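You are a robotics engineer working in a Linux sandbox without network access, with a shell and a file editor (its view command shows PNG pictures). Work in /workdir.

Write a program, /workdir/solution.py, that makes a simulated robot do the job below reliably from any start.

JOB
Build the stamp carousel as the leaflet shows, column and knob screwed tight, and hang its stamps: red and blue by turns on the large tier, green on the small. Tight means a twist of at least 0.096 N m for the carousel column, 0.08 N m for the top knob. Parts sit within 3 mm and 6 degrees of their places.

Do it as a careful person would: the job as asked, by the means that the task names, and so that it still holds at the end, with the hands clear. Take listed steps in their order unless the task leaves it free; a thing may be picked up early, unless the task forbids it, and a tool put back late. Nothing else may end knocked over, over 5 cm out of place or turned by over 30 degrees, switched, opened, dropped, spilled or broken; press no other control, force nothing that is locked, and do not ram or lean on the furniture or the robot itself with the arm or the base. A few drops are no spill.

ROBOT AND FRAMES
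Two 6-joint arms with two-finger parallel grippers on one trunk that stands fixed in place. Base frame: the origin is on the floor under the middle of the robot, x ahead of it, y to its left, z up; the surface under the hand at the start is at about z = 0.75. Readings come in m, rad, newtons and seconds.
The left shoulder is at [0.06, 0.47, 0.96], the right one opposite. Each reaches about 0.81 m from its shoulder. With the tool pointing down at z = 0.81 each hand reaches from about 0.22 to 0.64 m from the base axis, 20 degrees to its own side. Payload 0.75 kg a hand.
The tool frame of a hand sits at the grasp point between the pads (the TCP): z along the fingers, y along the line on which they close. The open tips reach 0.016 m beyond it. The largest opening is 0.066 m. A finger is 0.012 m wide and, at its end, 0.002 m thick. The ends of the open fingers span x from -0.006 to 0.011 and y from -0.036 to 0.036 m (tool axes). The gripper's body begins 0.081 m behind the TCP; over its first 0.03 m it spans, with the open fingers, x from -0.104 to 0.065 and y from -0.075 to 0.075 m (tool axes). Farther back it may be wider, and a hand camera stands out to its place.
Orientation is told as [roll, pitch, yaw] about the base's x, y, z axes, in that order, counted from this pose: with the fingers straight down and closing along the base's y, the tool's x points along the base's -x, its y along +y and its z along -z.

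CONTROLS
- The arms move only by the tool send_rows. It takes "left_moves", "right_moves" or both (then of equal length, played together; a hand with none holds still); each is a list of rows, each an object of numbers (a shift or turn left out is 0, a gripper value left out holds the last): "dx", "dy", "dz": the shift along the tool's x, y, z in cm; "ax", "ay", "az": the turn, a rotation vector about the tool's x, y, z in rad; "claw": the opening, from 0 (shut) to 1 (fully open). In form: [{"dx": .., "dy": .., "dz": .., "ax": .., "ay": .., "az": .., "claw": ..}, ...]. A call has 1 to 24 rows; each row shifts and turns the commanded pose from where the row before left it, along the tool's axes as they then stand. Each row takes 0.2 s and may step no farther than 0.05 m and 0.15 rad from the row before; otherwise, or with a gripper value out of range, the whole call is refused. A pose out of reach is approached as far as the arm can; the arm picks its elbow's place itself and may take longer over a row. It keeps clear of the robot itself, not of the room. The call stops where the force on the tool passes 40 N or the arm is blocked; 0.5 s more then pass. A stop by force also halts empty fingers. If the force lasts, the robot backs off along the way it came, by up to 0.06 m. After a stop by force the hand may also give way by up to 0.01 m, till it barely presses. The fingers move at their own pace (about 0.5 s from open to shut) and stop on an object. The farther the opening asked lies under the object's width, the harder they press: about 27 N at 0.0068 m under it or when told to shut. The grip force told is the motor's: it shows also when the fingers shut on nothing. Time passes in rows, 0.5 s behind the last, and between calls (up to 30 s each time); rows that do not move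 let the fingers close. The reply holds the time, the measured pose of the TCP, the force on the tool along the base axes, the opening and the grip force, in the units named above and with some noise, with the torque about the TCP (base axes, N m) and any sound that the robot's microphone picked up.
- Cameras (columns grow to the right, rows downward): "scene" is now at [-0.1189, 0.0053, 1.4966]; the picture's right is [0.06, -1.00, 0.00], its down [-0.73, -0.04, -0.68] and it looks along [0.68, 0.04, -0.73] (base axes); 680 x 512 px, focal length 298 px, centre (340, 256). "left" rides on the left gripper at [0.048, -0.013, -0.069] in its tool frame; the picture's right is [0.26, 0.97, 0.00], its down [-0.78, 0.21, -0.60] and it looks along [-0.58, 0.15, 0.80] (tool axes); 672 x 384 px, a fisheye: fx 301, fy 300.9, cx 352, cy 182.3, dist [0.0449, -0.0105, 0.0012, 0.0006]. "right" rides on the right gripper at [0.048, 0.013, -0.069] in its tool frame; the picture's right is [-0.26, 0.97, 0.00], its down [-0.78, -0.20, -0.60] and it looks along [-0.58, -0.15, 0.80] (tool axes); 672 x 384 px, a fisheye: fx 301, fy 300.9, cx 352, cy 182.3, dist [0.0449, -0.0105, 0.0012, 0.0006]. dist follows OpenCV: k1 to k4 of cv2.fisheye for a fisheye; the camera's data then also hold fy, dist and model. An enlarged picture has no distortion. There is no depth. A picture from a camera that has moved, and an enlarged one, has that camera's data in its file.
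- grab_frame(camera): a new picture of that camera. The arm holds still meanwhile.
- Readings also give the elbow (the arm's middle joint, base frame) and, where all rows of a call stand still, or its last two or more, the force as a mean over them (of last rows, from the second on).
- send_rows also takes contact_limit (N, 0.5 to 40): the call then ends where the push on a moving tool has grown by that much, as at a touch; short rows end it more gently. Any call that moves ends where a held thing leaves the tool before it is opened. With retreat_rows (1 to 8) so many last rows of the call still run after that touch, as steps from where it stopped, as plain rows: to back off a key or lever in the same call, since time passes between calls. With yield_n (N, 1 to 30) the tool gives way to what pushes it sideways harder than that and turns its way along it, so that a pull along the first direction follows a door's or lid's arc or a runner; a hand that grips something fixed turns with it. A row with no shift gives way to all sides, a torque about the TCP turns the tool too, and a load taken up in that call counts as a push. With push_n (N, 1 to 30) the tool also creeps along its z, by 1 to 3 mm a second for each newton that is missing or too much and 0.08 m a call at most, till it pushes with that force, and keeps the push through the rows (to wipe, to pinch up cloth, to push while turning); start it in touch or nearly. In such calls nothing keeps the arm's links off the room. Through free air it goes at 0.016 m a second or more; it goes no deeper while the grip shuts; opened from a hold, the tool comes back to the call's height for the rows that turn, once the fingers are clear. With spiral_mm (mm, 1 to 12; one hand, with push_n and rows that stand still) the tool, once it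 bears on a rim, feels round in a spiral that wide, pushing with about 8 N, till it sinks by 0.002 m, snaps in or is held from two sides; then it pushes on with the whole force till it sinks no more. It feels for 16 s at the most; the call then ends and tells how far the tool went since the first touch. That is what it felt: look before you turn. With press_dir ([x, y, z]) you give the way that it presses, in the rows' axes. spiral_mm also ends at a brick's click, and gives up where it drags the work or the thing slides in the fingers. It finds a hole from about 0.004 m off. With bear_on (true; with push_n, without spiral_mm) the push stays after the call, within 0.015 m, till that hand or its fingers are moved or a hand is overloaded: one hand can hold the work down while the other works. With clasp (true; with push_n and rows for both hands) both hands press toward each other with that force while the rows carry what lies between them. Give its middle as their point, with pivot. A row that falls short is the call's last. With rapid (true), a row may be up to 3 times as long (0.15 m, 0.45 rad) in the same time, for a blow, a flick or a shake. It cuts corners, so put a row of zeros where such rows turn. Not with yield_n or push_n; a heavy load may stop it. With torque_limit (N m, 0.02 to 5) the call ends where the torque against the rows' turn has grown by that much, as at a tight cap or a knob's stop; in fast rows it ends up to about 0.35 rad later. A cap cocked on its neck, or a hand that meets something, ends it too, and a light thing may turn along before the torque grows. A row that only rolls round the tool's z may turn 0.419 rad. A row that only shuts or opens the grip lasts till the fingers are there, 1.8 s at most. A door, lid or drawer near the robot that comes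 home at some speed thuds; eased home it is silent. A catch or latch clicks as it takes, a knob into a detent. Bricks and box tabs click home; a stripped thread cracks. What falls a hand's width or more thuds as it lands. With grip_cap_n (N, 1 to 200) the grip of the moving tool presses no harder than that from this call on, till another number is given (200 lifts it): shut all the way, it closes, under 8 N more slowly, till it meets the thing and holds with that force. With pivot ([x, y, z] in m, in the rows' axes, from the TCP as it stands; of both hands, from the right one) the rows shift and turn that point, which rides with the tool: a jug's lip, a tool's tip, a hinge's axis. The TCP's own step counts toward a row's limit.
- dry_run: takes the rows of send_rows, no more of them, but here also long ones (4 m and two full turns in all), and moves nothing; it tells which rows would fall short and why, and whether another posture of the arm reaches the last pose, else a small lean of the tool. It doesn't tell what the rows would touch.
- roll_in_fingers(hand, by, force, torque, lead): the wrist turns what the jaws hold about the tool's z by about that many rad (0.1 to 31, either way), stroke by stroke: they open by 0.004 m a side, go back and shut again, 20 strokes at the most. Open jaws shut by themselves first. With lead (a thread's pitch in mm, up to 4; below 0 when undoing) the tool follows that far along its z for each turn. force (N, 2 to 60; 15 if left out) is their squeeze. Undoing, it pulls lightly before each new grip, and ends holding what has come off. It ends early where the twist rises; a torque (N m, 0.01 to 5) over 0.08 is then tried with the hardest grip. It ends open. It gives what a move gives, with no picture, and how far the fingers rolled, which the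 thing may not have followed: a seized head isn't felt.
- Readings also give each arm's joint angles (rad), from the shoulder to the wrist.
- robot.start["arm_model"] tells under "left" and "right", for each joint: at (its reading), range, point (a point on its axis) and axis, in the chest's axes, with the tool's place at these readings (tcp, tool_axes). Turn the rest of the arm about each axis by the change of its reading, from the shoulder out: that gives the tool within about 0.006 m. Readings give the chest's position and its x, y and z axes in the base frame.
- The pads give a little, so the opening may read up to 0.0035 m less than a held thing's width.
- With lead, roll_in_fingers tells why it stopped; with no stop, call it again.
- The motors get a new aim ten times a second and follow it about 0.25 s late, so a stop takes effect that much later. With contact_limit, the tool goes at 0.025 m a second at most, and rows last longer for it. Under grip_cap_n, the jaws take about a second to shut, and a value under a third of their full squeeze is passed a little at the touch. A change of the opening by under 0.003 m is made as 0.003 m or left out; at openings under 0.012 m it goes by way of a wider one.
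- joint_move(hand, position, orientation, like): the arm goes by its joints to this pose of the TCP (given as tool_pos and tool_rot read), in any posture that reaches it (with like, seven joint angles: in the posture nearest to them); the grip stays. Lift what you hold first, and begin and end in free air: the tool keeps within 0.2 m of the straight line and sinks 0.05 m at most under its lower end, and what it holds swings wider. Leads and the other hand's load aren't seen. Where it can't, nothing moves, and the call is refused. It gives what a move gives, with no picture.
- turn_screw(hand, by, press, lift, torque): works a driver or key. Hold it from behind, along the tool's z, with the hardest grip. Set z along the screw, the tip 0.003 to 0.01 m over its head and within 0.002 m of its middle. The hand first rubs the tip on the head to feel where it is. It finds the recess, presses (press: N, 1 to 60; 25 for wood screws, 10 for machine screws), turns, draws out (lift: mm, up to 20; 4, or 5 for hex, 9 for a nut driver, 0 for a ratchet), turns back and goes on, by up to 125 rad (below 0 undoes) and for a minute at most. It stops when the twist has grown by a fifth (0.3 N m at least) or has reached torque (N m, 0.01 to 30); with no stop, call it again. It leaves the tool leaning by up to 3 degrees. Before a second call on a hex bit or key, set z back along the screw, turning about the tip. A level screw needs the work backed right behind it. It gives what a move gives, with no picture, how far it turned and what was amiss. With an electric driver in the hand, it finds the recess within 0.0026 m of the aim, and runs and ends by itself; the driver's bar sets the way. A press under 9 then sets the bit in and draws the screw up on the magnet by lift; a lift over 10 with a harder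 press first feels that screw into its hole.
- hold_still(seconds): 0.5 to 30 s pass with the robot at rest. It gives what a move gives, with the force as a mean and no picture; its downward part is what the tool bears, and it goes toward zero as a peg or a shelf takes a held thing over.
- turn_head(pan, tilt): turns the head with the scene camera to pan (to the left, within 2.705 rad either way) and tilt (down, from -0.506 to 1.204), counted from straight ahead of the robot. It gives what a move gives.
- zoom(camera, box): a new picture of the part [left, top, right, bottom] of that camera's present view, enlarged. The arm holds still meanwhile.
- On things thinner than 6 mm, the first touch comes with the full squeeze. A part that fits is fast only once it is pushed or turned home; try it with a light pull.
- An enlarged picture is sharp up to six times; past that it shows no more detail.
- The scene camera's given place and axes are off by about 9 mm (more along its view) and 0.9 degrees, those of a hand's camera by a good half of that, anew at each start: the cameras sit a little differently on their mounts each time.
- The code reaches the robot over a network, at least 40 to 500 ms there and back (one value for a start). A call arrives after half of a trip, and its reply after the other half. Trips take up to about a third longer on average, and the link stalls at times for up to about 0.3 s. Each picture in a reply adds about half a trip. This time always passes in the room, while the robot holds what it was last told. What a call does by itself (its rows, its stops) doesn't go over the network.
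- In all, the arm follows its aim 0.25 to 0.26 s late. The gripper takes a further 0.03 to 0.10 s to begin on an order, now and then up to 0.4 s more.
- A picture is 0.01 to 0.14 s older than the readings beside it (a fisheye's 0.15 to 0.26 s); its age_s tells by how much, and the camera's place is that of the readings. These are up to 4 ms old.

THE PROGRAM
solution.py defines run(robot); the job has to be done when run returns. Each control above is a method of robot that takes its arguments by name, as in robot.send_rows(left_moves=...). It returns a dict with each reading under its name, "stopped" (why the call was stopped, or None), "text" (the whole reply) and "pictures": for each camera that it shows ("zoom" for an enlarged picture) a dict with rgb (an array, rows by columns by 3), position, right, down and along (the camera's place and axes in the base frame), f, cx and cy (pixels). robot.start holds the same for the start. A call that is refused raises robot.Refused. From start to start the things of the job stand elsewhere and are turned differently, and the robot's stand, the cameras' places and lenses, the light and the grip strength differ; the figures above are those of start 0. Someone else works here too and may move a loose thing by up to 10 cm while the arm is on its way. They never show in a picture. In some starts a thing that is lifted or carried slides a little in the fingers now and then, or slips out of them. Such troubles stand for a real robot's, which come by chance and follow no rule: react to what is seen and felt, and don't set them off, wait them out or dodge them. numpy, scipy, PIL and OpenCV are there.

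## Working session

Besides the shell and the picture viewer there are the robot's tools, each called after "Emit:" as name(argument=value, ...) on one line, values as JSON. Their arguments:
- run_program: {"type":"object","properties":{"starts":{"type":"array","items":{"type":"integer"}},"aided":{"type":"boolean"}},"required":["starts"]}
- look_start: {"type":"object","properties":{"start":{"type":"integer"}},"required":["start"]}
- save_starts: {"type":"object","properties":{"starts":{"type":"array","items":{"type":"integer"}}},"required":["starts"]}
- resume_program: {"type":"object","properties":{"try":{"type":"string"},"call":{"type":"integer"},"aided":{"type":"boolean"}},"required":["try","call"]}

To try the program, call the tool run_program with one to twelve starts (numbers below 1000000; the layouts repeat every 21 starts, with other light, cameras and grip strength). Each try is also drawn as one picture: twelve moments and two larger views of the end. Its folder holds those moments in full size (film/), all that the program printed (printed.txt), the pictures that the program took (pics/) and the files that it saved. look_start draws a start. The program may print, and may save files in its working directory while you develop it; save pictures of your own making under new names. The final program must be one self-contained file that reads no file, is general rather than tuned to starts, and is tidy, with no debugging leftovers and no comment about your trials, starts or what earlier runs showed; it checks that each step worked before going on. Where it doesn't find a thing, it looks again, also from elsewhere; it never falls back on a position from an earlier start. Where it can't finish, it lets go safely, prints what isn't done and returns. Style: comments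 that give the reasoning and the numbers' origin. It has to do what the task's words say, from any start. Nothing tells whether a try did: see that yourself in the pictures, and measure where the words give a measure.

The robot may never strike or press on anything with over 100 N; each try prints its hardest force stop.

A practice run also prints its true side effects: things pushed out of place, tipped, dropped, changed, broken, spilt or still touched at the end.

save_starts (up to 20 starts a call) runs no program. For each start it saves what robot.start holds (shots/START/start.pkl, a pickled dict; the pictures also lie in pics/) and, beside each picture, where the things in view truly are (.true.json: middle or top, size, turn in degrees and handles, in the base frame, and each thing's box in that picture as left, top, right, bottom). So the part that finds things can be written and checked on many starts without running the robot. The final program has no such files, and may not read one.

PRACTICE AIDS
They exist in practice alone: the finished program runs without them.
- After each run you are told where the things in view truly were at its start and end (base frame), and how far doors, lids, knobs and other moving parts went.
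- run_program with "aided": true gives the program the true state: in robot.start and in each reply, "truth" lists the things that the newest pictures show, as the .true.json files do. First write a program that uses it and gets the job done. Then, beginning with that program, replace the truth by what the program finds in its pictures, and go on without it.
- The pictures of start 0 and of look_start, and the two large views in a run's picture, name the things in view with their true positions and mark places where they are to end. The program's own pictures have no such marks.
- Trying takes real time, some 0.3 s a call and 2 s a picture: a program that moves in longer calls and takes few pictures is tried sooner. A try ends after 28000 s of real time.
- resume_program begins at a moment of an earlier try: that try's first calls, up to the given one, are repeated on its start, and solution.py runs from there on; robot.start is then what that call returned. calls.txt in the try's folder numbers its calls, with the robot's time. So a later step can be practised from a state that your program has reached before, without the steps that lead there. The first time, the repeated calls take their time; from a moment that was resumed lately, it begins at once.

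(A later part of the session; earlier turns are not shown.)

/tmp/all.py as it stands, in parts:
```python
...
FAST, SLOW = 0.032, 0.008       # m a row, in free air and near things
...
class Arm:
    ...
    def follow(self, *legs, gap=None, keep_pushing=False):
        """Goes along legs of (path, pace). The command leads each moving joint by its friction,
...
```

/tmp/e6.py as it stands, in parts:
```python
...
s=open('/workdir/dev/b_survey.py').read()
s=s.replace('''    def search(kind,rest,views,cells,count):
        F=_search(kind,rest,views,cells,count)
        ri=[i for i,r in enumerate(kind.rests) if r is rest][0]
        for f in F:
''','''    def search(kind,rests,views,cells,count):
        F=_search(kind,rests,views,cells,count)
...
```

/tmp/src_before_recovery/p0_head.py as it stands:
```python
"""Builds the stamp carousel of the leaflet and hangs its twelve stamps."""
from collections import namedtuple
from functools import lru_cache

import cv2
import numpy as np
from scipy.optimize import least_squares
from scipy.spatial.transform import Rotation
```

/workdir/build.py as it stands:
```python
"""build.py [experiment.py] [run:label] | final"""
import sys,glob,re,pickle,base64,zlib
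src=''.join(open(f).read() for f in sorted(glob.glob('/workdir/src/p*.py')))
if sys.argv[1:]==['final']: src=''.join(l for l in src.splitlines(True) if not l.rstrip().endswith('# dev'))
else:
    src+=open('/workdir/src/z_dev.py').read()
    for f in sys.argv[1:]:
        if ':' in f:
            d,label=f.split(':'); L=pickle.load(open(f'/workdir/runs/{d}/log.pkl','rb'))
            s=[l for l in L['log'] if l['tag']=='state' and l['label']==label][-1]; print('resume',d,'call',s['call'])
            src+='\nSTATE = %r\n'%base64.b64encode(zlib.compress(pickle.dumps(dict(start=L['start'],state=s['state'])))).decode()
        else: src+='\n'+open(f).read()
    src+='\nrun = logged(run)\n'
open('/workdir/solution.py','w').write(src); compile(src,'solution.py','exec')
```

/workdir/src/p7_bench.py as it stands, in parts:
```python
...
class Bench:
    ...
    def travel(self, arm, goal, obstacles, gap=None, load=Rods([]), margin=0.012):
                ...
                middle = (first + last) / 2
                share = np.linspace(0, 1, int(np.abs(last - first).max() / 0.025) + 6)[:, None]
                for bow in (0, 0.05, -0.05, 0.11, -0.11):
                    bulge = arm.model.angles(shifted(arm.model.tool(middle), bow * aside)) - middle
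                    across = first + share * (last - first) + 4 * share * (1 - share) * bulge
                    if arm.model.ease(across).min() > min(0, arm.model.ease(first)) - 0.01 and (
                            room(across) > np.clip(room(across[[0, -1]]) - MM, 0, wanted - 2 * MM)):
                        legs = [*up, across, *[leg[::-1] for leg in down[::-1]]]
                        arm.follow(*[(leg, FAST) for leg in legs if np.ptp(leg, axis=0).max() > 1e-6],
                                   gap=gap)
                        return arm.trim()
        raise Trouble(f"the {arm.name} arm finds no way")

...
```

```bash
cd /workdir && cat src/p9b_stamps.py; cat dev/plan_roll.py
```

```text
# --------------------------------------------------------------------------------------
# The stamps. One hangs by its head in a fork; the tiers spin, which brings each fork to hand.
# --------------------------------------------------------------------------------------
RED, BLUE, GREEN = (KINDS[colour + " stamp"] for colour in ("red", "blue", "green"))
FORK_RADIUS = {LARGE_TIER: 70 * MM, SMALL_TIER: 44 * MM}
HANG = -43.5 * MM       # a hung stamp's foot over its tier's: the plate, less foot and neck
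# The way into a fork, outward and upward from the seat: from 18 mm before its tips, over the
# lips on them, to the slot's end, and down to just over the plate.
WAY_IN = np.array([(35, 0, 8), (-1, 0, 8), (-1, 0, 1)]) * MM
PRONGS = np.array([(x, y, 3) for x in range(-5, 18, 3) for y in (-10, -6, 6, 10)]) * MM - HANG * EZ


def fork_at(tier, angle):
    """The pose of a stamp in a fork at this angle on the tier; its x points outward."""
    return tier.pose @ pose(turn(angle * EZ)) @ pose(t=(FORK_RADIUS[tier.kind.shape], 0, HANG))


class Hanger(Builder):
    def tier_for(self, kind):
        """The tier that takes a kind of stamp; until it is on the stand, an imagined one."""
        level = 4 if kind is GREEN else 2
        if level < len(self.stack):
            return self.stack[level]
        return Part(STACK[level].kind, self.on_axis(STACK[level].seat)[0])

    def free_forks(self, kind):
        """The forks that may take a kind of stamp: red and blue go by turns."""
        tier = self.tier_for(kind)
        return [k for k in range(round(2 * np.pi / tier.kind.shape.period))
                if all(k != j and (kind is GREEN or ((k - j) % 2 == 0) == (stamp.kind is kind))
                       for j, stamp in tier.stamps.items())]

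    def green_offset(self):
        """The least turn of the small tier that brings the greens in line with the reds, as the
        leaflet's view from above has them."""
        red = next(part for part in self.fitted if part.kind is RED)
        return wrap(bearing(red.pose[:3, 0]) - bearing(self.tier_for(GREEN).pose[:3, 0]), np.pi / 2)

    # ---- turning the tiers

    @staticmethod
    def move_tier(tier, T):
        tier.pose = T
        for k, stamp in tier.stamps.items():
            stamp.pose = fork_at(tier, k * tier.kind.shape.period)

    def sight_tier(self, tier, view, doubt):
        """Refits how a tier is turned, to within that many rad. Tells the shift between where this
        camera sees it and where it is taken to be."""
        inward = inv(tier.pose)
        laden = Shape(tier.kind.shape, *[Placed(STAMP, inward @ stamp.pose)
                                         for stamp in tier.stamps.values()])
        fit = locate(laden, tier.pose, self.screened(view, tier, *tier.stamps.values()),
                     spread([1.5 * MM * EX, 1.5 * MM * EY, 0.55 * MM * EZ], [doubt / 2.5 * EZ]),
                     tier.pose[:3, 3])
        show(tier.kind.name, view, laden, fit)  # dev
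        note("resting", name=tier.kind.name, was=tier.pose, now=fit.pose, score=fit.score, seen=fit.seen)  # dev
        if fit.seen < 0.15:                     # hidden by the arm
            return np.zeros(3)
        if fit.score < SEEN:
            raise Trouble(f"the {tier.kind.name} isn't to be seen")
        self.move_tier(tier, pose(fit.pose[:3, :3], tier.pose[:3, 3]))
        return (fit.pose - tier.pose)[:3, 3]

    def portrait(self):
        """The carousel from the scene camera, but for what the busy arm hides."""
        view = self.scene(apply(self.stand, box_points((-0.095, -0.095, 0), (0.095, 0.095, 0.16), 1)))
        if self.busy:
            view.fingers = self.busy.body()
        return view

    def sight_tiers(self, view):
        for tier in self.stack:
            if tier.kind.shape in FORK_RADIUS:
                self.sight_tier(tier, view, tier.kind.shape.period / 2)

    def pushes(self, arm, tier, angle):
        """Runs of tool poses that turn a tier by an angle: the shut fingers dip between two forks,
        outside the stamps' heads, and push one of them along."""
        period = tier.kind.shape.period
        radius = FORK_RADIUS[tier.kind.shape] + 10 * MM
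        touch = 17 * MM / radius                # half a fork and half the fingers
        facing = bearing(self.stand[:3, 3] - apply(self.base, arm.chain.shoulder))
        runs = []
        for fork in bearing(tier.pose[:3, 0]) + np.arange(0, 2 * np.pi - 0.1, period):
            first = fork - np.sign(angle) * min(period / 2, touch + 0.2)
            last = fork - np.sign(angle) * touch + angle
            back = last - np.sign(angle) * 0.08
            angles = np.r_[first, np.linspace(first, last, 7), back, back]
            places = tier.pose[:3, 3] + np.c_[radius * np.cos(angles), radius * np.sin(angles),
                                              np.r_[0.03, [-0.003] * 8, 0.03]]
            for lean in (0.35, 0.6, 0.8):
                for follows in (1, 0.5):
                    yaws = facing + follows * np.unwrap(wrap(angles + np.pi - facing))
                    runs.append([pose(tool_axes(yaw, lean), place) @ pose(t=-PAD)
                                 for place, yaw in zip(places, yaws)])
        return np.array(runs)

    def turn_tier(self, tier, angle):
        """Turns a tier by this angle, or by as much of it as one push does. The small tier rides
        on the large one, so the hand keeps out of all the room that it sweeps."""
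        obstacles = self.obstacles(tier, *tier.stamps.values())
        if tier.kind.shape is LARGE_TIER:
            obstacles = Rods.join([obstacles, Rods(CAROUSEL.rows[1:]).at(self.stand)])
        for share in (1, 0.7, 0.45, 0.25):
            by = share * np.clip(angle, -2.4, 2.4)
            for arm in sorted(self.arms, key=lambda arm: arm is not self.busy):
                runs = self.pushes(arm, tier, by)
                cost, k = self.best_run(arm, runs, 0, obstacles)
                if cost < 2:
                    self.use(arm)
                    run = runs[k]
                    self.travel(arm, run[0], self.obstacles(), gap=0)
                    arc = [blend(a, b, share) for a, b in zip(run[1:7], run[2:8]) for share in (0, 0.5)]
                    arm.follow((arm.line(arm.tool, run[1]), SLOW),
                               (arm.model.angles(np.array([*arc, run[7]])), SLOW / 2),
                               (arm.line(run[7], run[8]), SLOW), (arm.line(run[8], run[9]), SLOW))
                    for upper in self.stack[self.stack.index(tier):]:
                        self.move_tier(upper, upper.pose @ pose(turn(by * EZ)))
                    note("say", text=f"pushed {tier.kind.name} by {by:.2f} of {angle:.2f} with {arm.name} cost {cost:.2f}")  # dev
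                    return self.sight_tiers(self.portrait())
        raise Trouble(f"neither hand can turn the {tier.kind.name}")

    def line_up_greens(self):
        """Turns the small tier till the greens are in line with the reds to 0.035 rad, which is what
        a picture tells. A push may fall short by 0.09 rad, so the next adds what the last lacked."""
        extra = 0
        for _ in range(4):
            asked = self.green_offset()
            if abs(asked) < 0.035:
                return
            self.turn_tier(self.tier_for(GREEN), asked + extra)
            left = self.green_offset()
            extra = np.clip(extra + left, -0.09, 0.09) if left * asked > 0 else 0

    # ---- hanging

    def facing(self, arm, tier):
        """The angle on a tier that points at an arm's shoulder."""
        return bearing(apply(inv(tier.pose) @ self.base, arm.chain.shoulder))

    def entry(self, arm, hold, tier, angle):
        """The cost of hanging a stamp in a fork at this angle, and the tool's poses on the way."""
        fork = fork_at(tier, angle)
        runs = shifted(fork, WAY_IN @ fork[:3, :3].T) @ SPINS[:, None] @ inv(hold)
        cost, k = self.best_run(arm, runs, RED.width + LOOSE_GRIP,
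                                self.obstacles(tier, *tier.stamps.values(), *self.loose))
        return cost, runs[k]

    def way_in(self, kind, arm, hold):
        if kind.shape is not STAMP:
            return super().way_in(kind, arm, hold)
        tier = self.tier_for(kind)
        return self.entry(arm, hold, tier, self.facing(arm, tier))

    def fetch_fork(self, kind, arm, hold):
        """Turns a stamp's tier till a fork for it is handy; tells the fork and the way into it."""
        tier = self.tier_for(kind)
        period = tier.kind.shape.period
        for _ in range(6):
            facing = self.facing(arm, tier)
            fork = min(self.free_forks(kind), key=lambda k: abs(wrap(k * period - facing)))
            aside = wrap(facing - fork * period)
            cost, run = self.entry(arm, hold, tier, fork * period)
            note("say", text=f"fork {fork} aside {aside:.2f} cost {cost:.2f}")  # dev
            if abs(aside) < 1.1 and cost < self.way_in(kind, arm, hold)[0] + 0.6:
                return fork, run
            self.turn_tier(tier, aside)
        raise Trouble(f"the {tier.kind.name} doesn't turn")

    def fit_hung(self, stamp, view, shift):
        """Fits a stamp that should be in its fork, or farther out in the slot."""
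        x, y = stamp.pose[:3, :2].T
        fit = locate(STAMP, shifted(stamp.pose, shift), self.screened(view, stamp),
                     spread([4 * MM * x, 0.5 * MM * y, 0.4 * MM * EZ], [0.02 * x, 0.02 * y]),
                     apply(stamp.pose, -HANG * EZ))
        show("hung", view, STAMP, fit)  # dev
        note("resting", name=stamp.kind.name, was=shifted(stamp.pose, shift), now=fit.pose, score=fit.score, seen=fit.seen)  # dev
        return fit

    def vantage(self, arm, stamp, fork, tool):
        """With the tool at its pose before a fork, the held stamp hides that fork. Tells a pose
        higher up and to one side from which the hand camera sees the most of its prongs."""
        view = View(arm.lens, arm.model.mount())
        view.fingers, view.screens = Fingers(np.eye(4), arm.gap), STAMP.core.at(stamp.hold)
        shifts = np.array([(0, y, z) for z in (35, 50, 20) for y in (-20, 20, -30, 30)]) * MM
        tools = shifted(tool, shifts @ fork[:3, :3].T)
        tools = tools[self.strain(arm, tools[:, None]) < np.inf]
        rooms = self.clearance(arm, arm.model.angles(tools), arm.gap, self.obstacles(stamp),
                               STAMP.solid.at(stamp.hold))
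        return max([tool, *tools[rooms > 5 * MM]],
                   key=lambda T: view.sees(apply(inv(T) @ fork, PRONGS)).sum())

    @staticmethod
    def slide_in(arm, way):
        """Goes the way into a fork, and tells whether the hand got there. Friction leaves it up to
        4 mm off; farther, the stamp has missed the slot."""
        arm.move(way[1], pace=SLOW / 2)
        if norm(arm.miss(way[1])) > 1.2 * MM:
            arm.move(way[1])
        arm.move(way[2])
        note("say", text=f"in fork, miss {(arm.miss(way[2]) * 1e3).round(1)}")  # dev
        return norm(arm.miss(way[2])) < 5 * MM

    def insert(self, arm, stamp, tier, angle, start):
        """Brings a held stamp into the fork at this angle, by way of the tool pose start. Tells the
        tool's poses on the way in."""
        for _ in range(3):
            self.carry(arm, stamp, self.vantage(arm, stamp, fork_at(tier, angle), start))
            view = self.close_up(arm)
            self.find_held(arm, stamp, view)
            shift = self.sight_tier(tier, view, 0.2)
            seat = shifted(fork_at(tier, angle), shift)
            way = np.array([nearest_spin(stamp.pose, T) @ inv(stamp.hold)
                            for T in shifted(seat, WAY_IN @ seat[:3, :3].T)])
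            start = way[0]
            self.carry(arm, stamp, start)
            arm.settle(start)
            if self.slide_in(arm, way):
                return way
            arm.move(way[1], start)
        raise Trouble(f"the {stamp.kind.name} doesn't go into its fork")

    def hang(self, kind):
        plan = self.prepare(kind)
        arm, stamp, tier = plan.arm, plan.part, self.tier_for(kind)
        fork, run = self.fetch_fork(kind, arm, plan.grip.hold)
        angle = fork * tier.kind.shape.period
        foot = apply(run[0] @ plan.grip.hold, 0.01 * EZ)
        for other in self.loose:
            if other is not stamp and other.solid.distance(foot) < 0.022:
                if self.relocate(other, shun=foot):
                    return
        self.pick(plan)
        way = self.insert(arm, stamp, tier, angle, run[0])
        outward = unit((way[0] - way[1])[:3, 3])
        for _ in range(3):
            arm.grip(kind.width + LOOSE_GRIP)
            self.loose = [part for part in self.loose if part is not stamp]
            tier.stamps[fork], stamp.pose, stamp.hold = stamp, fork_at(tier, angle), None
            arm.move(arm.tool @ pose(t=-0.035 * EZ))
            view = self.close_up(arm)
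            shift = self.sight_tier(tier, view, 0.2)
            fit = self.fit_hung(stamp, view, shift)
            if fit.score < SEEN:
                del tier.stamps[fork]
                self.lose(stamp, "doesn't hang in its fork")
            # It has to be within 3 mm of its seat, and the picture tells that to about 1 mm.
            out = (apply(fit.pose, -HANG * EZ) - apply(stamp.pose, -HANG * EZ) - shift) @ outward
            note("say", text=f"out {out * 1e3:.1f}")  # dev
            if out < 2 * MM:
                return
            arm.move(shifted(way[2], (out + MM) * outward - MM * EZ))
            arm.grip(0)
            way = shifted(way, -MM * outward)
            self.slide_in(arm, way)
        raise Trouble(f"the {kind.name} doesn't go home in its fork")
"""stand-in: a part has rolled up against something. plan_roll.py seed0 seed1 [go]"""
import sys; _a=sys.argv; sys.argv=['','0','0']; exec(open('/workdir/dev/plan_drop.py').read()); sys.argv=_a
def rolled(seed):
    rng=np.random.default_rng(seed); n=rng.choice([0,2,3,5,7,9,12,14,16,19])
    levels={'column':[0],'bush':[1,5],'sleeve':[3],'knob':[6],'stamp':[7,10,14,18]}
    level=rng.choice(levels[rng.choice(['column','bush','sleeve','knob','stamp','stamp','stamp','stamp'])])
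    F,b=staged(n,level,rng); kind=STACK[level].kind if level<7 else ([RED]*4+[BLUE]*4+[GREEN]*4)[level-7]
    own=[p for p in b.loose if p.kind is kind]; p=own[0]
    if kind.hue or kind.shape is BUSH:
        for q in own[1:]: q.kind=KINDS['knob'] if kind.shape is BUSH else [k for k in (RED,BLUE,GREEN) if k is not kind][0]
    obs=b.obstacles(p); C=kind.shape.corners[::3]
    def gap(T):
        P=apply(T,C); return min(b.room(P,obs).min(),b.height(P[P[:,2]>ground(apply(T,kind.middle))+.002]).min() if ground(apply(T,kind.middle))<0 else 1)
    for _ in range(3000):
        ri=1 if kind.hue or kind.shape in(COLUMN,SLEEVE) else rng.integers(len(kind.rests))
        c=(p.middle*rng.uniform(.4,1)+rng.normal(0,.035,3))*[1,1,0]; c[2]=ground(c); a=rng.uniform(0,6.3)
        T=pose(turn(a*EZ),c)@kind.rests[ri]
        if gap(T)<.001 or np.ptp(ground(apply(T,C))): continue
        d=heading(a+np.pi/2)*rng.choice([1,-1]); hit=False
        for k in range(150):
            T2=shifted(T,d*MM); m=apply(T2,kind.middle)
            if ground(m)!=c[2] or m[0]<-.18 or m[0]>.18: break
            if gap(T2)<.0003: hit=True; break
            T=T2
        if not hit: continue
        if rng.random()<.6:     # swing round till it lies along what it met
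            for k in range(120):
                for da in (.02,-.02):
                    T2=moved(T,np.r_[d*.3*MM,0,0,da],apply(T,kind.middle))
                    if gap(T2)>.0002 and ground(apply(T2,kind.middle))==c[2]: T=T2; break
                else: break
                if k>60: break
        if gap(T)<.002 and not np.ptp(ground(apply(T,C))): break
    p.pose=T; P=apply(T,C)
    by={'rail':box_distance(P,RAIL).min(),'base':BASE.solid.distance(P).min(),'edge':box_distance(P,BOARD_BOX).min() if c[2]<0 else 1,'part':Rods.join([q.solid for q in b.loose+b.fitted if q is not p]+[PEGS]).distance(P).min()}
    return F,b,p,f'{seed} lay{n} lv{level} {kind.name} r{ri} {(p.middle*1e3).round()} {min(by,key=by.get)}'
if _a[0].endswith('plan_roll.py'):
  for seed in (map(int,sys.argv[1].split(',')) if ',' in sys.argv[1] else range(*map(int,sys.argv[1:3]))):
    F,b,p,text=rolled(seed); LOG.clear(); t0=time.time()
    if len(sys.argv)>3:
        for _ in range(4):
            try: b.step(); res='ok'; break
            except Trouble as e:
                res=f'TROUBLE {e} '+str([x.split(', in ')[1] for x in traceback.format_exc().split('\n') if ', in ' in x][2:])
                if 'pushed' not in str(e): break
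                p.pose=shifted(p.pose,p.pushed); b.loose.append(p); b.clear_hands()
        res=' '.join(f"[{l['text'].split(' ',2)[2].replace('stamp ','')}]" for l in LOG if l['tag']=='say' and l['text'].startswith('nudg'))+' '+res
    else:
        pl=b.plan(p,lambda a,g:0); res=f'{pl.cost:.1f}'+(f' lean {pl.grip.lean:.1f} h {pl.grip.height*1e3:.0f}' if pl.grip else f' NONE way {len(b.in_the_way(p))}')
    print(text,res,f'cpu {time.time()-t0:.0f}',flush=True)
```

```bash
cd /workdir && cat src/p9c_job.py src/z_dev.py src/p0_head.py
```

```text
# --------------------------------------------------------------------------------------
# The job as a whole: taking stock of what is where, and going on from there after a mishap.
# --------------------------------------------------------------------------------------
MISHAPS = 8             # so many in a row with no step done, and the job is given up
LAST_TURN = 0.065       # rad that the greens may be out of line: 6 degrees, less a picture's error
# Nine marks in each searched square, 1 cm over the ground, to tell what a camera has in sight.
MARKS = CELLS[:, None] + grid((SHIFT_X, 0.02, 1), (SHIFT_Y, 0.02, 1))[:, :3]
MARKS = MARKS.reshape(-1, 3) + (ground(MARKS).reshape(-1, 1) + 0.01) * EZ


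def score(part):
    return part.score


class Job(Hanger):
    def lacking(self, kind):
        return kind.count - sum(part.kind is kind for part in self.loose + self.fitted)

    def missing(self):
        return [kind for kind in KINDS.values() if self.lacking(kind) > 0]

    def accept(self, part):
        """Takes a find for a loose part, if one is lacking and no other stands there."""
        if self.lacking(part.kind) > 0 and self.obstacles().distance(part.middle + 6 * MM * EZ) > 4 * MM:
            note("say", text=f"found {part.kind.name} {(part.middle * 1e3).round()} {part.score:.2f} {'' if part.upright else 'lying'}")  # dev
            self.loose.append(part)
        return part in self.loose

    def belief(self, kind, fit, earlier):
        """The evidence for a find, less for each time that a closer look found nothing there, and
        less by the table's front edge and its back, where screws and clutter pass for parts. It is
        more if it agrees with an earlier doubtful find, which was seen from elsewhere."""
        middle = apply(fit.pose, kind.middle)
        misled = sum(other is kind and norm(spot - middle) < 0.012 for other, spot in self.mirages)
        own = evidence(fit) - 0.08 * misled - 0.14 * (not -0.165 < middle[0] < 0.185)
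        echo = max([0] + [part.score for part in earlier
                          if part.kind is kind and norm(part.middle - middle) < 5 * MM])
        return max(own, echo) + 0.07 if min(own, echo) > 0.55 else own

    def survey(self, views, cells, earlier=()):
        """Searches these squares for the parts that are lacking, and tells the doubtful finds.
        Distinct kinds come first and are masked, so that plain ones aren't seen in them."""
        def mask(solid):
            for view in views:
                view.cover(solid.corners(16), 2)

        for view in views:
            view.screens = Rods([])
            view.discount(BOARD, np.eye(4))
        for solid in [BASE.solid.at(self.stand)] + [part.solid for part in self.loose + self.fitted]:
            mask(solid)
        doubts = []
        for rests in (slice(1), slice(1, None)):
            for kind in self.missing():
                for rank, fit in enumerate(search(kind, kind.rests[rests], views, cells, 14)):
                    if self.lacking(kind) <= 0 or evidence(fit) < 0.4:
                        break
                    if rank < 3 and kind.shape is KNOB:
                        fit = best_rest(kind, fit, views)
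                    part = Part(kind, fit.pose, self.belief(kind, fit, earlier))
                    if part.score > (0.55 if kind.hue else SURE) and self.accept(part):
                        mask(part.solid)
                    else:
                        doubts.append(part)
        return doubts

    def lookouts(self):
        """Poses for a look with a hand camera: the arm, the pose, and how well it sees each mark,
        from 1 within 0.18 m to 0 at 0.38 m, where a bush is only 8 pixels high."""
        places = [np.array([x, y, z]) for x in (-0.18, -0.1, -0.02, 0.06) for y in np.arange(-5, 6) * 0.09
                  for z in (0.12, 0.2)]
        obstacles, found = self.obstacles(), []
        for arm in self.arms:
            shoulder = apply(self.base, arm.chain.shoulder)
            q = arm.model.angles(np.array([pose(tool_axes(bearing(place - shoulder) + yaw, lean), place)
                                           for place in places for yaw in (-1.1, 0, 1.1)
                                           for lean in (-0.4, 0.1)]))
            q = q[arm.model.ease(q) > 0.15]
            view = View(arm.lens, arm.model.mount())
            view.fingers = Fingers(np.eye(4), OPEN)
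            for T in arm.model.tool(q[self.clearance(arm, q, OPEN, obstacles) > 0.03]):
                local = apply(inv(T), MARKS)
                sight = np.clip((0.38 - norm(local - view.eye)) / 0.2, 0, 1)
                sight[sight > 0] *= view.sees(local[sight > 0])
                sight[sight > 0] *= ~obstacles.hides(MARKS[sight > 0], apply(T, view.eye), 4 * MM)
                found.append((arm, T, sight))
        return found

    def look_around(self, views, doubts):
        """Searches with the hand cameras: first at the best doubtful finds, round where a part was
        lost and in what the scene camera's views don't show, then everywhere. If that finds nothing
        sure, the best doubtful finds are tried."""
        worth = 0.15 + ~np.any([view.sees(MARKS) for view in views], axis=0)
        worth += 2 * (norm((MARKS - self.lost_at)[:, :2]) < 0.1)
        for kind in self.missing():
            for part in sorted((part for part in doubts if part.kind is kind), key=score)[-3:]:
                worth[norm(MARKS - part.middle).argmin()] += 300 * max(part.score - 0.45, 0)
        lookouts = self.lookouts()
        for _ in range(min(12, len(lookouts))):
            gains = [sight @ worth * (1 if arm is self.busy else 0.8) for arm, _, sight in lookouts]
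            arm, T, sight = lookouts.pop(np.argmax(gains))
            self.use(arm)
            self.travel(arm, T, self.obstacles(), gap=OPEN, margin=0.03)
            note("say", text=f"lookout {arm.name} {(T[:3, 3] * 1e3).round()} for {[k.name for k in self.missing()]}")  # dev
            in_sight = CELLS[sight.reshape(len(CELLS), -1).any(1)]
            doubts += self.survey([self.close_up(arm)], in_sight, doubts)
            worth *= 1 - 0.85 * sight
            if not self.missing():
                return
        for part in sorted(doubts, key=score, reverse=True):
            if part.score > 0.5:
                self.accept(part)

    def review_forks(self, view):
        """Goes by what the picture shows in the forks, where it is plain."""
        for kind in (RED, BLUE, GREEN):
            tier = self.tier_for(kind)
            shift = self.sight_tier(tier, view, 0.1)
            for k in [k for k, stamp in tier.stamps.items() if stamp.kind is kind] + self.free_forks(kind):
                stamp = tier.stamps.get(k) or Part(kind, fork_at(tier, k * tier.kind.shape.period))
                if k in tier.stamps or self.lacking(kind):
                    fit = self.fit_hung(stamp, view, shift)
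                    coloured = kind.colours(view, fit.pose)
                    if coloured and fit.score > SEEN + 0.05:
                        tier.stamps[k] = stamp
                    elif not coloured and fit.score < SEEN and fit.seen > 0.6:
                        tier.stamps.pop(k, None)

    def review(self):
        """Looks the carousel over. A part that slipped from the fingers may well be in its place."""
        view = self.portrait()
        fit = self.fit_stand(view, 0.04)
        if fit.score > SEEN and norm((fit.pose - self.stand)[:2, 3]) > 4 * MM:
            self.move_stand(fit.pose)
        self.sight_tiers(view)
        if len(self.stack) == len(STACK):
            return self.review_forks(view)
        step = STACK[len(self.stack)]
        if self.lacking(step.kind):
            part = Part(step.kind, self.on_axis(step.seat)[0])
            part.pose[2, 3] += (step.tip - ENTRY - step.seat) / 2 * part.slack
            if self.sight_seat(part, view):
                self.stack.append(part)

    def take_stock(self):
        """With both arms parked: finds out anew where everything is."""
        views = self.overview(0.004)
        self.follow_board(views)
        for part in list(self.loose):
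            view = self.screened(clearest(views, part.middle), part)
            fit = align(part.kind.shape, part.pose, [view],
                        spread([4 * MM * EX, 4 * MM * EY], [0.15 * EZ]), 3 * MM)
            if fit.seen > 0.5 and (fit.score < SEEN or not part.kind.colours(view, fit.pose)):
                note("say", text=f"gone {part.kind.name} {(part.middle * 1e3).round()} {fit.score:.2f}")  # dev
                self.loose.remove(part)
        doubts = self.survey(views, CELLS)
        self.review()
        try:
            self.unseen = max([-1] + [kind.shape.height for kind in self.missing()])
            for arm in self.arms[::-1]:
                if not arm.calibrated:
                    self.use(arm)
                    self.calibrate(arm)
            if self.missing():
                self.look_around(views, doubts)
        finally:
            self.unseen = -1

    def clear_hands(self):
        """Puts down what a hand may still hold, and parks it."""
        arm = self.busy
        for part in [part for part in self.loose if part.hold is not None]:
            part.pose, self.lost_at = arm.tool @ part.hold, arm.tool[:3, 3]
            try:
                if arm.gap < 3 * MM:
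                    raise Trouble(f"the {part.kind.name} has slipped out")
                self.set_down(arm, part, sum(self.free_spots(part), []))
            except Trouble:
                self.loose.remove(part)
        if arm:
            if arm.reply[arm.name + "_grip_force"] > 5 and arm.gap > 3 * MM:
                arm.grip(min(arm.gap + LOOSE_GRIP, OPEN))
            self.withdraw(arm)
            self.park(arm)
            self.busy = None

    def start_afresh(self):
        self.clear_hands()
        for arm in self.arms[::-1]:
            arm.anchor(self.parking(arm))
        if not any(arm.calibrated for arm in self.arms):
            self.find_board()
        self.take_stock()

    def undone(self):
        """What the leaflet still asks for, in its order."""
        steps = [f"tighten the {part.kind.name}" for part in self.stack if part.slack]
        steps += [f"fit the {step.kind.name}" for step in STACK[len(self.stack):]]
        for kind in (RED, BLUE, GREEN):
            steps += [f"hang a {kind.name}"] * (kind.count - sum(p.kind is kind for p in self.fitted))
        if not steps and abs(self.green_offset()) > LAST_TURN:
            steps.append("turn the greens in line with the reds")
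        return steps

    def step(self):
        if len(self.stack) < len(STACK) or self.stack[-1].slack:
            return self.build()
        for kind in (RED, BLUE, GREEN):
            if sum(part.kind is kind for part in self.fitted) < kind.count:
                return self.hang(kind)
        self.line_up_greens()

    def work(self):
        """Goes through the leaflet. After a mishap, and once more at the end, it takes stock."""
        mishaps, fewest, in_doubt = 0, np.inf, True
        in_doubt = not STATE  # dev
        while mishaps < MISHAPS:
            try:
                if in_doubt:
                    self.start_afresh()
                    checkpoint(self, f"stock{COUNT['call']}")  # dev
                    if not self.undone():
                        return
                self.step()
                checkpoint(self, f"step{len(self.fitted)}" + "s" * (bool(self.stack) and self.stack[-1].slack))  # dev
                if len(self.fitted) >= STOP: return  # dev
                in_doubt = not self.undone()
                if len(self.undone()) < fewest:
                    mishaps, fewest, self.tried, self.mirages = 0, len(self.undone()), [], []
                mishaps += len(self.undone()) <= 1 and not in_doubt
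            except Exception as why:            # whatever it was, the hands have to be got clear
                note("say", text="TROUBLE " + repr(why) + str([x.split(', in ')[1] for x in traceback.format_exc().split('\n') if ', in ' in x][1:]))  # dev
                if not isinstance(why, Trouble): note("crash", text=traceback.format_exc())  # dev
                print(f"Mishap: {why}.")
                mishaps, in_doubt = mishaps + 1, not isinstance(why, Rethink)
        with suppress(Exception):
            self.clear_hands()


def run(robot):
    if STATE: restore(robot, STATE, Job)  # dev
    job = Job(robot)
    if STATE: job = restore(robot, STATE, Job)  # dev
    job.work()
    undone = job.undone()
    print("Not done: " + "; ".join(undone) + "." if undone else "The carousel is built and hung.")


# ---- development hooks (left out of the final program)
import pickle, time, traceback, os
LOG = []; COUNT = dict(call=0, pic=0, t=0.0, show=0); T0 = time.time()
def note(tag, **kw):
    LOG.append(dict(tag=tag, call=COUNT['call'], pic=COUNT['pic'], t=COUNT['t'], real=time.time() - T0, **pickle.loads(pickle.dumps(kw))))
def show(tag, view, shape, fit, size=360):
    P, uv, _ = view.trace(shape, fit.pose, 3); uv = uv[view.sees(P)]
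    note('fit', what=tag, pose=fit.pose, score=fit.score, seen=fit.seen, camera=view.camera, n=COUNT['show'])
    if not len(uv): uv = np.array([[0, 0], view.size])
    c = (uv.min(0) + uv.max(0)) / 2; s = size / ((uv.max(0) - uv.min(0)).max() * 1.25 + 20)
    M = np.array([[s, 0, size / 2 - s * c[0]], [0, s, size / 2 - s * c[1]]])
    im = cv2.warpAffine((255 * (view.rgb[:, :, ::-1] / 255.) ** 0.7).astype(np.uint8), M, (size, size), flags=cv2.INTER_CUBIC)
    for p in uv @ M[:, :2].T + M[:, 2]: cv2.circle(im, (int(round(p[0])), int(round(p[1]))), 1, (255, 0, 255), -1)
    cv2.putText(im, f"{COUNT['show']} c{COUNT['call']} {tag} {fit.score:.2f} {fit.seen:.2f}", (3, 14), 0, 0.45, (0, 255, 255))
    SHOWN.append(cv2.imencode('.jpg', im, [1, 85])[1]); COUNT['show'] += 1
SHOWN = []
class Logged:
    def __init__(s, robot): s._r = robot; s.start = robot.start; s.Refused = robot.Refused
    def __getattr__(s, name):
        def call(**kw):
            r = getattr(s._r, name)(**kw); COUNT['call'] += 1; COUNT['pic'] += len(r.get('pictures') or {}); COUNT['t'] = r.get('t', COUNT['t'])
            note('call', name=name, kw=kw, reply={k: (v if k != 'pictures' else {c: {a: b for a, b in p.items() if a != 'rgb'} for c, p in v.items()}) for k, v in r.items()})
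            return r
        return call
def logged(main):
    def run(robot):
        proxy = Logged(robot)
        try: main(proxy)
        except Exception: tb = traceback.format_exc(); note('crash', text=tb); print(tb.strip().split('\n')[-1], [x.split(', in ')[1] for x in tb.split('\n') if ', in ' in x][2:])
        finally:
            start = {k: (v if k != 'pictures' else {c: {a: b for a, b in p.items() if a != 'rgb'} for c, p in v.items()}) for k, v in proxy.start.items()}
            pickle.dump(dict(log=LOG, shown=SHOWN, start=start), open('log.pkl', 'wb'))
    return run
def checkpoint(b, label):
    pack = lambda p: dict(name=p.kind.name, pose=p.pose, score=p.score, slack=p.slack, stamps={k: pack(s) for k, s in p.stamps.items()})
    note('state', label=label, state=dict(base=b.base, stand=b.stand, loose=[pack(p) for p in b.loose], stack=[pack(p) for p in b.stack], busy=b.busy and b.busy.name,
         arms=[dict(aim=a.aim, errors=a.model.errors, sightings=a.model.sightings, tips=a.model.tips_seen, reply={k: v for k, v in a.reply.items() if k != 'pictures'}) for a in b.arms]))
def restore(robot, blob, cls):
    import base64, zlib
    d = pickle.loads(zlib.decompress(base64.b64decode(blob))) if isinstance(blob, str) else blob
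    start, s = d['start'], d['state']
    for c, p in start['pictures'].items(): p['rgb'] = np.zeros((512, 680, 3) if c == 'scene' else (384, 672, 3), np.uint8)
    robot.start = start
    b = cls(robot); b.base, b.stand = s['base'], s['stand']
    def unpack(x):
        p = Part(KINDS[x['name']], x['pose'], x['score']); p.slack = x['slack']; p.stamps = {k: unpack(y) for k, y in x['stamps'].items()}; return p
    if 'fitted' in s:
        old = lambda ps, x, slack: dict(name=x[0], pose=x[1], score=x[2], slack=slack and x[0] in ('column', 'knob'), stamps={k: old(ps, ps[i], False) for k, i in x[4].items()})
        s['loose'], s['stack'] = [old(s['loose'], x, True) for x in s['loose']], [old(s['fitted'], x, False) for x in s['fitted'][:7]]
    b.loose, b.stack = [unpack(x) for x in s['loose']], [unpack(x) for x in s['stack']]
    for a, x in zip(b.arms, s['arms']):
        a.aim, a.model.errors, a.model.sightings, a.model.tips_seen, a.model.base = x['aim'], x['errors'], x['sightings'], x['tips'], b.base
        a.take(x['reply']); a.calibrated = True
        if len(a.model.errors) < 23: a.model.errors = np.r_[a.model.errors, 0, 0, 0]; a.model.fit()
        if a.name == s['busy']: b.busy = a
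    return b
STATE, STOP = None, 99
def where(arm, part, tag):
    P = arm.tool @ part.hold; r = arm.reply
    note('where', what=tag, p=P[:3, 3] * 1000, axis=P[:3, 2], f=r[arm.name + '_force'], tq=r[arm.name + '_ft_torque'], gap=arm.gap, q=arm.q, text=r['text'], stopped=r['stopped'])
def peek(b, z0=0.0, z1=0.2, r=0.05):
    v = b.scene(box_points((-r, -r, z0), (r, r, z1), 1)); im = v.rgb[:, :, ::-1].copy()
    cv2.putText(im, f"{COUNT['show']} c{COUNT['call']}", (3, 14), 0, 0.45, (0, 255, 255))
    SHOWN.append(cv2.imencode('.jpg', cv2.resize(im, (478, 360), interpolation=cv2.INTER_AREA)[:, 59:419], [1, 85])[1]); note('fit', what='peek', score=0, seen=0, n=COUNT['show']); COUNT['show'] += 1
"""Builds the stamp carousel of the leaflet and hangs its twelve stamps."""
from collections import namedtuple
from contextlib import suppress
from functools import lru_cache

import cv2
import numpy as np
from scipy.optimize import least_squares
from scipy.spatial.transform import Rotation
```

```bash
cd /workdir && python3 - <<'E'
import re
p='src/p7_bench.py'; s=open(p).read()
old="""                        arm.follow(*[(leg, FAST) for leg in legs if np.ptp(leg, axis=0).max() > 1e-6],
                                   gap=gap)
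"""
new="""                        legs = [leg for leg in legs if np.ptp(leg, axis=0).max() > 1e-6] or [across]
                        arm.follow(*[(leg, FAST) for leg in legs], gap=gap)
"""
assert old in s; open(p,'w').write(s.replace(old,new))
E
python3 build.py && (timeout 500 python3 dev/plan_roll.py 5 12 go > /tmp/roll.txt 2>&1 &) ; cd /workdir; (timeout 500 python3 dev/plan_all.py 3 12 > /tmp/all.txt 2>&1 &); cat src/p9_job.py
```

```text
# --------------------------------------------------------------------------------------
# The carousel's stack. Heights are over the board, from the parts' own sizes.
# --------------------------------------------------------------------------------------
BOSS, STUD_TIP = 27 * MM, 35 * MM
SHOULDER, ROD_TIP = BOSS + 140.6 * MM, BOSS + COLUMN.height
# The leaflet's steps 2 to 8: each part, the tip that it goes over, and the height of its foot.
Step = namedtuple("Step", "kind tip seat")
STACK = [Step(KINDS["column"], STUD_TIP, BOSS),
         *[Step(KINDS[name], ROD_TIP, seat * MM) for name, seat in (
             ("bush", 60), ("large tier", 70), ("sleeve", 89), ("small tier", 139), ("bush", 156))],
         Step(KINDS["knob"], ROD_TIP, SHOULDER)]
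HOVER = 22 * MM         # a part comes in this high over a tip, in case it has slid on the way
ENTRY = 3 * MM          # a part goes this far over a threaded tip before the thread catches
PITCH = {COLUMN: 1.25 * MM, KNOB: 1.0 * MM}     # M8 and M6, by the threads' thickness


class Builder(Hands):
    def on_axis(self, *heights):
        return lifted(self.stand, *heights)

    def stack_up(self, part, height):
        """Takes a loose part to be on the stand now."""
        self.loose.remove(part)
        self.stack.append(part)
        part.pose = nearest_spin(part.pose, self.on_axis(height)[0])

    def move_stand(self, T):
        T = pose(t=T[:3, 3] * [1, 1, 0])
        for part in self.fitted:
            part.pose = T @ inv(self.stand) @ part.pose
        self.stand = T

    def fit_stand(self, view, doubt, *screens):
        """Fits the base's place, known to within about doubt, by the round pieces on it."""
        rounds, screens = [BASE], list(screens)
        for part in self.fitted:
            for piece in part.kind.shape.pieces:
                if isinstance(piece, Lathe) and part in self.stack:
                    rounds.append(Placed(piece, inv(self.stand) @ part.pose))
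                else:
                    screens.append(piece.solid.at(part.pose))
        view.screens = Rods.join(screens)
        fit = locate(Shape(*rounds), self.stand, view,
                     spread([doubt * EX, doubt * EY, 0.5 * MM * EZ]), self.stand[:3, 3])
        show("stack", view, Shape(*rounds), fit)  # dev
        note("stack", now=fit.pose, score=fit.score, seen=fit.seen)  # dev
        return fit

    def sight_stand(self, view, *screens):
        """The base is loose and creeps over the mat, so it is found anew in each close-up. In the
        same picture as a held part, the camera's own error drops out. A held tier hides it."""
        fit = self.fit_stand(view, 2.5 * MM, *screens)
        if fit.seen > 0.12 and fit.score > SEEN:
            self.move_stand(fit.pose)
        elif fit.seen > 0.3 or fit.seen > 0.12 and fit.score < 0.36:
            raise Trouble("the carousel isn't as it was")

    def sight_seat(self, part, view):
        """Whether a part is where it belongs on the stand. That also tells how it is turned. Seen
        along its rod, the column's height is guesswork; but it can only stand or have fallen."""
        shape = part.kind.shape
        fit = locate(shape, part.pose, self.screened(view, part),
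                     spread([0.5 * MM * EX, 0.5 * MM * EY, (0.7 if shape is COLUMN else 2) * MM * EZ],
                            [shape.period / 4.5 * EZ] * (shape.period > 0)), part.middle)
        show("seated " + part.kind.name, view, shape, fit)  # dev
        note("resting", name=part.kind.name, was=part.pose, now=fit.pose, score=fit.score, seen=fit.seen)  # dev
        seated = fit.score > SEEN and norm((fit.pose - part.pose)[:3, 3]) < 4 * MM
        if seated:
            part.pose = nearest_spin(fit.pose, part.pose)
        return seated

    def check_seat(self, arm, part):
        view = self.close_up(arm)
        self.sight_stand(view)
        if not self.sight_seat(part, view):
            self.lose(part, "isn't on its seat")

    # ---- putting a part over the stud or the rod

    def descents(self, hold, step, last):
        """Runs of tool poses, one for each way of facing the stand, from hovering to a height."""
        return self.on_axis(*np.linspace(step.tip + HOVER, last, 4)) @ SPINS[:, None] @ inv(hold)

    def way_in(self, kind, arm, hold):
        step = next(step for step in STACK[len(self.stack):] if step.kind is kind)
        own = [part for part in self.loose if part.kind is kind]
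        if kind.shape in PITCH:
            return self.stroke(arm, hold, step, self.obstacles(*own))
        # A ring is let go 2 mm early, for the fingertips stand out below a bush.
        runs = self.descents(hold, step, step.seat + 2 * MM)
        cost, k = self.best_run(arm, runs, kind.width + LOOSE_GRIP,
                                self.obstacles(*self.stack[1:][-1:], *own))
        return cost, runs[k]

    def line_up(self, arm, part, tip, start, aside=np.zeros(3)):
        """Brings a held part 4 mm over a tip, by way of the tool pose start; tells the tool's pose."""
        self.carry(arm, part, start)
        for height in (10 * MM, 4 * MM):
            view = self.close_up(arm)
            self.find_held(arm, part, view)
            self.sight_stand(view, part.solid)
            tool = nearest_spin(part.pose, shifted(self.stand, (tip + height) * EZ + aside)) @ inv(part.hold)
            arm.move(tool)
            arm.trim()
        arm.settle(tool, aside=0.7 * MM)
        return tool

    @staticmethod
    def sink(arm, tool, depth):
        """Lowers the tool from a pose by 4 mm at a time, and tells whether it got down. Where it
        stays behind, the ring has caught on a rim. It then bears on it with a few newtons, and is
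        drawn to and fro across the middle, each time another way and farther, till it drops. The
        arm's friction alone may keep it 4 mm behind, so only a greater lag makes it give up."""
        for drop in np.linspace(0, depth, int(depth / (4 * MM)) + 2)[1:]:
            T = shifted(tool, -drop * EZ)
            arm.move(T)
            for n, reach in enumerate(np.array([1.5, 2.5, 3.5, 4.5]) * MM):
                note("sink", drop=drop, miss=arm.miss(T), radius=reach)  # dev
                if arm.miss(T)[2] > -2.5 * MM:
                    break
                star = [shifted(T, side * reach * heading(a + n / 2))
                        for a in np.arange(3) * 2 * np.pi / 3 for side in (1, -1)]
                arm.follow((arm.model.angles(np.array([T, *star, T])), SLOW / 5))
            if arm.miss(T)[2] < -4.5 * MM:
                return False
        return True

    def thread(self, step):
        """Puts a bush, a tier or the sleeve over the rod and lowers it to its seat."""
        plan = self.prepare(step.kind)
        arm, part = plan.arm, plan.part
        self.pick(plan)
        top = self.line_up(arm, part, step.tip, self.way_in(step.kind, arm, plan.grip.hold)[1][0])
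        foot = (top @ part.hold)[2, 3]
        if not self.sink(arm, top, foot - SHOULDER + 8 * MM):
            arm.move(shifted(top, HOVER * EZ))
            raise Trouble(f"the {step.kind.name} doesn't go over the rod")
        arm.move(shifted(top, (step.seat + 2 * MM - foot) * EZ))
        where(arm, part, "lowered")  # dev
        self.let_go(arm, part)
        self.stack_up(part, step.seat)
        self.withdraw(arm)
        self.check_seat(arm, part)

    # ---- screwing

    def stroke(self, arm, hold, step, obstacles):
        """The longest clockwise turn about the stand, up to half a turn, that an arm can make
        with this hold: its cost, the tool's poses down to where it begins, and its angle."""
        runs = self.descents(hold, step, step.seat)
        strains = self.strain(arm, runs)
        q = arm.model.angles(runs[:, -1])
        for k in np.flatnonzero(strains < np.inf):
            if self.clearance(arm, q[k, None], step.kind.width + LOOSE_GRIP, obstacles)[0] < 2 * MM:
                strains[k] = np.inf
        best = np.inf, None, 0
        for first in np.flatnonzero(strains < np.inf):
            for steps in range(1, 13):
                k = first - steps
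                if strains[k] == np.inf or np.abs(q[k] - q[k + 1]).max() > 0.7:
                    break
                cost = 3 / (steps * SPIN) + strains[np.arange(k, first + 1)].max()
                best = min(best, (cost, runs[first], steps * SPIN), key=lambda found: found[0])
        return best

    def sweep(self, arm, start, first, last, pace=FAST, drop=0.0):
        """Turns the tool clockwise about the stand between two angles from the pose start, lowering
        it by drop, and tells the torque about the stand that the arm then reads against that turn."""
        twists = np.linspace(-first * TURN_Z, -last * TURN_Z - drop * SHIFT_Z,
                             int(abs(last - first) / 0.05) + 2)
        poses = np.array([moved(start, twist, self.stand[:3, 3]) for twist in twists])
        reply = arm.follow((arm.model.angles(poses), pace), keep_pushing=last > first)
        lever = arm.tool[:3, 3] - self.stand[:3, 3]
        return (reply[arm.name + "_ft_torque"] + np.cross(lever, reply[arm.name + "_force"]))[2]

    @staticmethod
    def held_back(arm):
        """Whether a thread keeps the hand from rising. One that has caught gives by about 1 mm to a
        pull of 5 mm, which is some 5 N; a free hand may stay 3 mm behind by friction."""
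        down = arm.tool
        for pull, give in ((5 * MM, 1.2 * MM), (9 * MM, 4 * MM)):
            arm.move(shifted(down, pull * EZ))
            note("say", text=f"pulled {pull * 1e3:.0f}: rise {-arm.miss(down)[2] * 1e3:.1f} f {arm.reply[arm.name + '_force']}")  # dev
            if arm.miss(down)[2] > -give:
                arm.move(down)
                return True
        return False

    def catch_thread(self, step):
        """Presses the column or the knob on its thread and gives it the first turn. The command goes
        5 mm deeper than the part can, for heights are known to 2 mm only. The tip's chamfer guides it
        from about 1.3 mm off, so further tries are that far aside, and then twice that."""
        plan = self.prepare(step.kind)
        arm, part = plan.arm, plan.part
        self.pick(plan)
        _, run, angle = self.way_in(step.kind, arm, plan.grip.hold)
        for n, aside in enumerate(np.array([0, 0, 1, 1, 1, 1, 2, 2, 2]) * 1.3 * MM):
            top = self.line_up(arm, part, step.tip, run[0], aside * heading(2.4 * n))
            down = shifted(top, (step.tip - ENTRY - 2 * MM - (top @ part.hold)[2, 3]) * EZ)
            arm.move(down, pace=SLOW / 3)
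            where(arm, part, f"pressed at {(self.stand[:2, 3] * 1e3).round(1)}")  # dev
            self.sweep(arm, down, 0, angle, drop=3 * MM)
            where(arm, part, f"first stroke {angle:.1f}")  # dev
            if self.held_back(arm):
                self.let_go(arm, part)
                self.stack_up(part, step.tip - ENTRY)
                return self.check_seat(arm, part)
            arm.move(shifted(arm.tool, 0.015 * EZ))
        raise Trouble(f"the {step.kind.name} doesn't catch on its thread")

    def turn_down(self, part, step):
        """Screws a part down stroke by stroke. The fingers slip on the column's rod at 0.04 N m, too
        little to be felt, so its turns are counted. On the knob they slip at about 0.15 N m, and a long
        slip would drag the base. So each 0.4 rad the twist is read, and over 0.09 N m more than the arm's
        own friction ends the stroke. A reading is off by 0.03 N m; five of six tell that it is tight."""
        kind, obstacles = step.kind, self.obstacles(part)
        holds = [grip.hold for grip in grips_for(kind) if 0 <= grip.lean < 1]
        (cost, run, angle), arm, hold = min(
            ((self.stroke(arm, hold, step, obstacles), arm, hold) for arm in self.arms for hold in holds),
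            key=lambda found: found[0][0] + 0.3 * (found[1] is not self.busy))
        if cost == np.inf:
            raise Trouble(f"neither hand can turn the {kind.name}")
        note("say", text=f"turning {kind.name} with {arm.name} lean {np.arctan2(-hold[0, 2], -hold[2, 2]):.2f} angle {angle:.2f} cost {cost:.2f}")  # dev
        self.use(arm)
        arm.grip(min(kind.width + 0.03, OPEN))
        self.travel(arm, run[0], self.obstacles(), gap=min(kind.width + 0.03, OPEN))

        def set_on(turned):
            """Swings the open hand back by the angle turned, to where a stroke begins."""
            self.sight_stand(self.close_up(arm))
            start = nearest_spin(run[-1] @ hold, part.pose) @ inv(hold)
            self.sweep(arm, start, turned, 0) if turned else arm.move(start)
            arm.settle(start)
            return start

        felt = kind.shape is KNOB
        ticks = np.linspace(0, angle, round(angle / 0.4) + 1 if felt else 2)
        start, idle, twists = set_on(0), np.zeros(len(ticks) - 1), []
        for _ in range(2 * felt):
            idle += [self.sweep(arm, start, a, b) / 2 for a, b in zip(ticks, ticks[1:])]
            start = set_on(angle)
        lead = PITCH[kind.shape] * ticks[1] / (2 * np.pi)
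        most = (step.tip - ENTRY - step.seat) / lead * (1.6 if felt else 1)
        while True:
            self.clasp(arm, part, kind.width)
            for a, b, friction in zip(ticks, ticks[1:], idle):
                twists.append(self.sweep(arm, start, a, b) - friction)
                part.pose[2, 3] = max(part.pose[2, 3] - lead, step.seat)
                if felt and twists[-1] > 0.09:
                    break
            note("say", text=f"stroke {len(twists) * ticks[1]:.1f} twists {np.round(twists[-round(b / ticks[1]):], 2)} idle {np.round(idle, 2) if len(twists) <= len(ticks) else ''} gap {arm.gap * 1e3:.1f} miss {(arm.miss(moved(start, -b * TURN_Z, self.stand[:3, 3])) * 1e3).round(1)} {arm.reply['text'].split('heard')[1:]}")  # dev
            arm.grip(kind.width + LOOSE_GRIP)
            if len(twists) > most or felt and np.sum(np.array(twists[-6:]) > 0.09) >= 5:
                break
            start = set_on(b)
        if felt and np.mean(twists[-6:]) > 0.08:
            part.slack = False
        part.pose[2, 3] = step.seat
        self.check_seat(arm, part)
        self.withdraw(arm)

    def hexagon_stroke(self, column, gap):
        """An arm that can grip the column's hexagon and turn it, the tool leaning so far that the hand
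        stays clear of the rod: the arm, the tool's poses before and at the grip, and the angles of
        the turn, 0.04 rad apart. The stroke is 0.6 rad if the arm's reach allows it."""
        grips = [column.pose @ spin @ inv(Grip(lean, 22 * MM, 23 * MM).hold)
                 for spin in SPINS[2::4] for lean in (0.74, 0.88)]
        for count in (16, 10, 7, 4):
            ticks = np.arange(count) * 0.04
            runs = np.array([[T @ pose(t=-0.04 * EZ)]
                             + [moved(T, -angle * TURN_Z, self.stand[:3, 3]) for angle in ticks[::3]]
                             for T in grips])
            for arm in sorted(self.arms, key=lambda arm: arm is not self.busy):
                cost, k = self.best_run(arm, runs, gap, self.obstacles())
                if cost < np.inf:
                    return arm, runs[k, 0], runs[k, 1], ticks
        raise Trouble("neither hand gets at the column's hexagon")

    def tighten(self, column):
        """Tightens the column by its hexagon. As it seats, the twist grows to some 0.15 N m, and then
        steeply; it goes by small turns till 0.28 N m more than the arm's own friction is read, which
        is off by 0.06 N m at the most. If the base turns on the mat before that, a whole radian
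        against over 0.13 N m will do."""
        gap, twists = 0.038, []
        for _ in range(10):
            arm, before, start, ticks = self.hexagon_stroke(column, gap)
            self.use(arm)
            self.travel(arm, before, self.obstacles(), gap=gap)
            thought = column.pose
            self.check_seat(arm, column)
            turned = wrap(bearing(column.pose[:3, 0]) - bearing(thought[:3, 0]), COLUMN.period)
            if abs(turned) > 0.1:               # the stroke may no longer be within reach
                continue
            start = moved(start, np.r_[(column.pose - thought)[:3, 3], turned * EZ], thought[:3, 3])
            arm.move(start)
            arm.trim()
            marks = np.linspace(0, ticks[-1], 6)
            idle = [self.sweep(arm, start, a, b, SLOW) for a, b in zip(marks, marks[1:])]
            self.sweep(arm, start, ticks[-1], 0)
            arm.settle(start)
            self.clasp(arm, column, 23 * MM)
            for a, b in zip(ticks, ticks[1:]):
                twists.append(self.sweep(arm, start, a, b, SLOW) - np.median(idle))
                if twists[-1] > 0.28 or np.sum(np.array(twists) > 0.13) * ticks[1] > 1:
                    column.slack = False
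                    break
            note("say", text=f"hex {len(ticks)} gap {arm.gap * 1e3:.1f} idle {np.round(idle, 2)} twists {np.round(twists, 2)}")  # dev
            arm.grip(gap)
            arm.move(arm.tool @ pose(t=-0.04 * EZ))
            self.check_seat(arm, column)
            if not column.slack:
                return

    def build(self):
        """Does the next of the leaflet's steps 2 to 8, or finishes the last."""
        if self.stack and self.stack[-1].slack:
            part = self.stack[-1]
            self.turn_down(part, STACK[len(self.stack) - 1])
            if part.kind.shape is COLUMN:
                self.tighten(part)
            if part.slack:
                raise Trouble(f"the {part.kind.name} doesn't come tight")
        else:
            step = STACK[len(self.stack)]
            if step.kind.shape in (COLUMN, LARGE_TIER):
                self.make_room()
            (self.catch_thread if step.kind.shape in PITCH else self.thread)(step)
        peek(self, 0.02, 0.19, 0.07)  # dev
```

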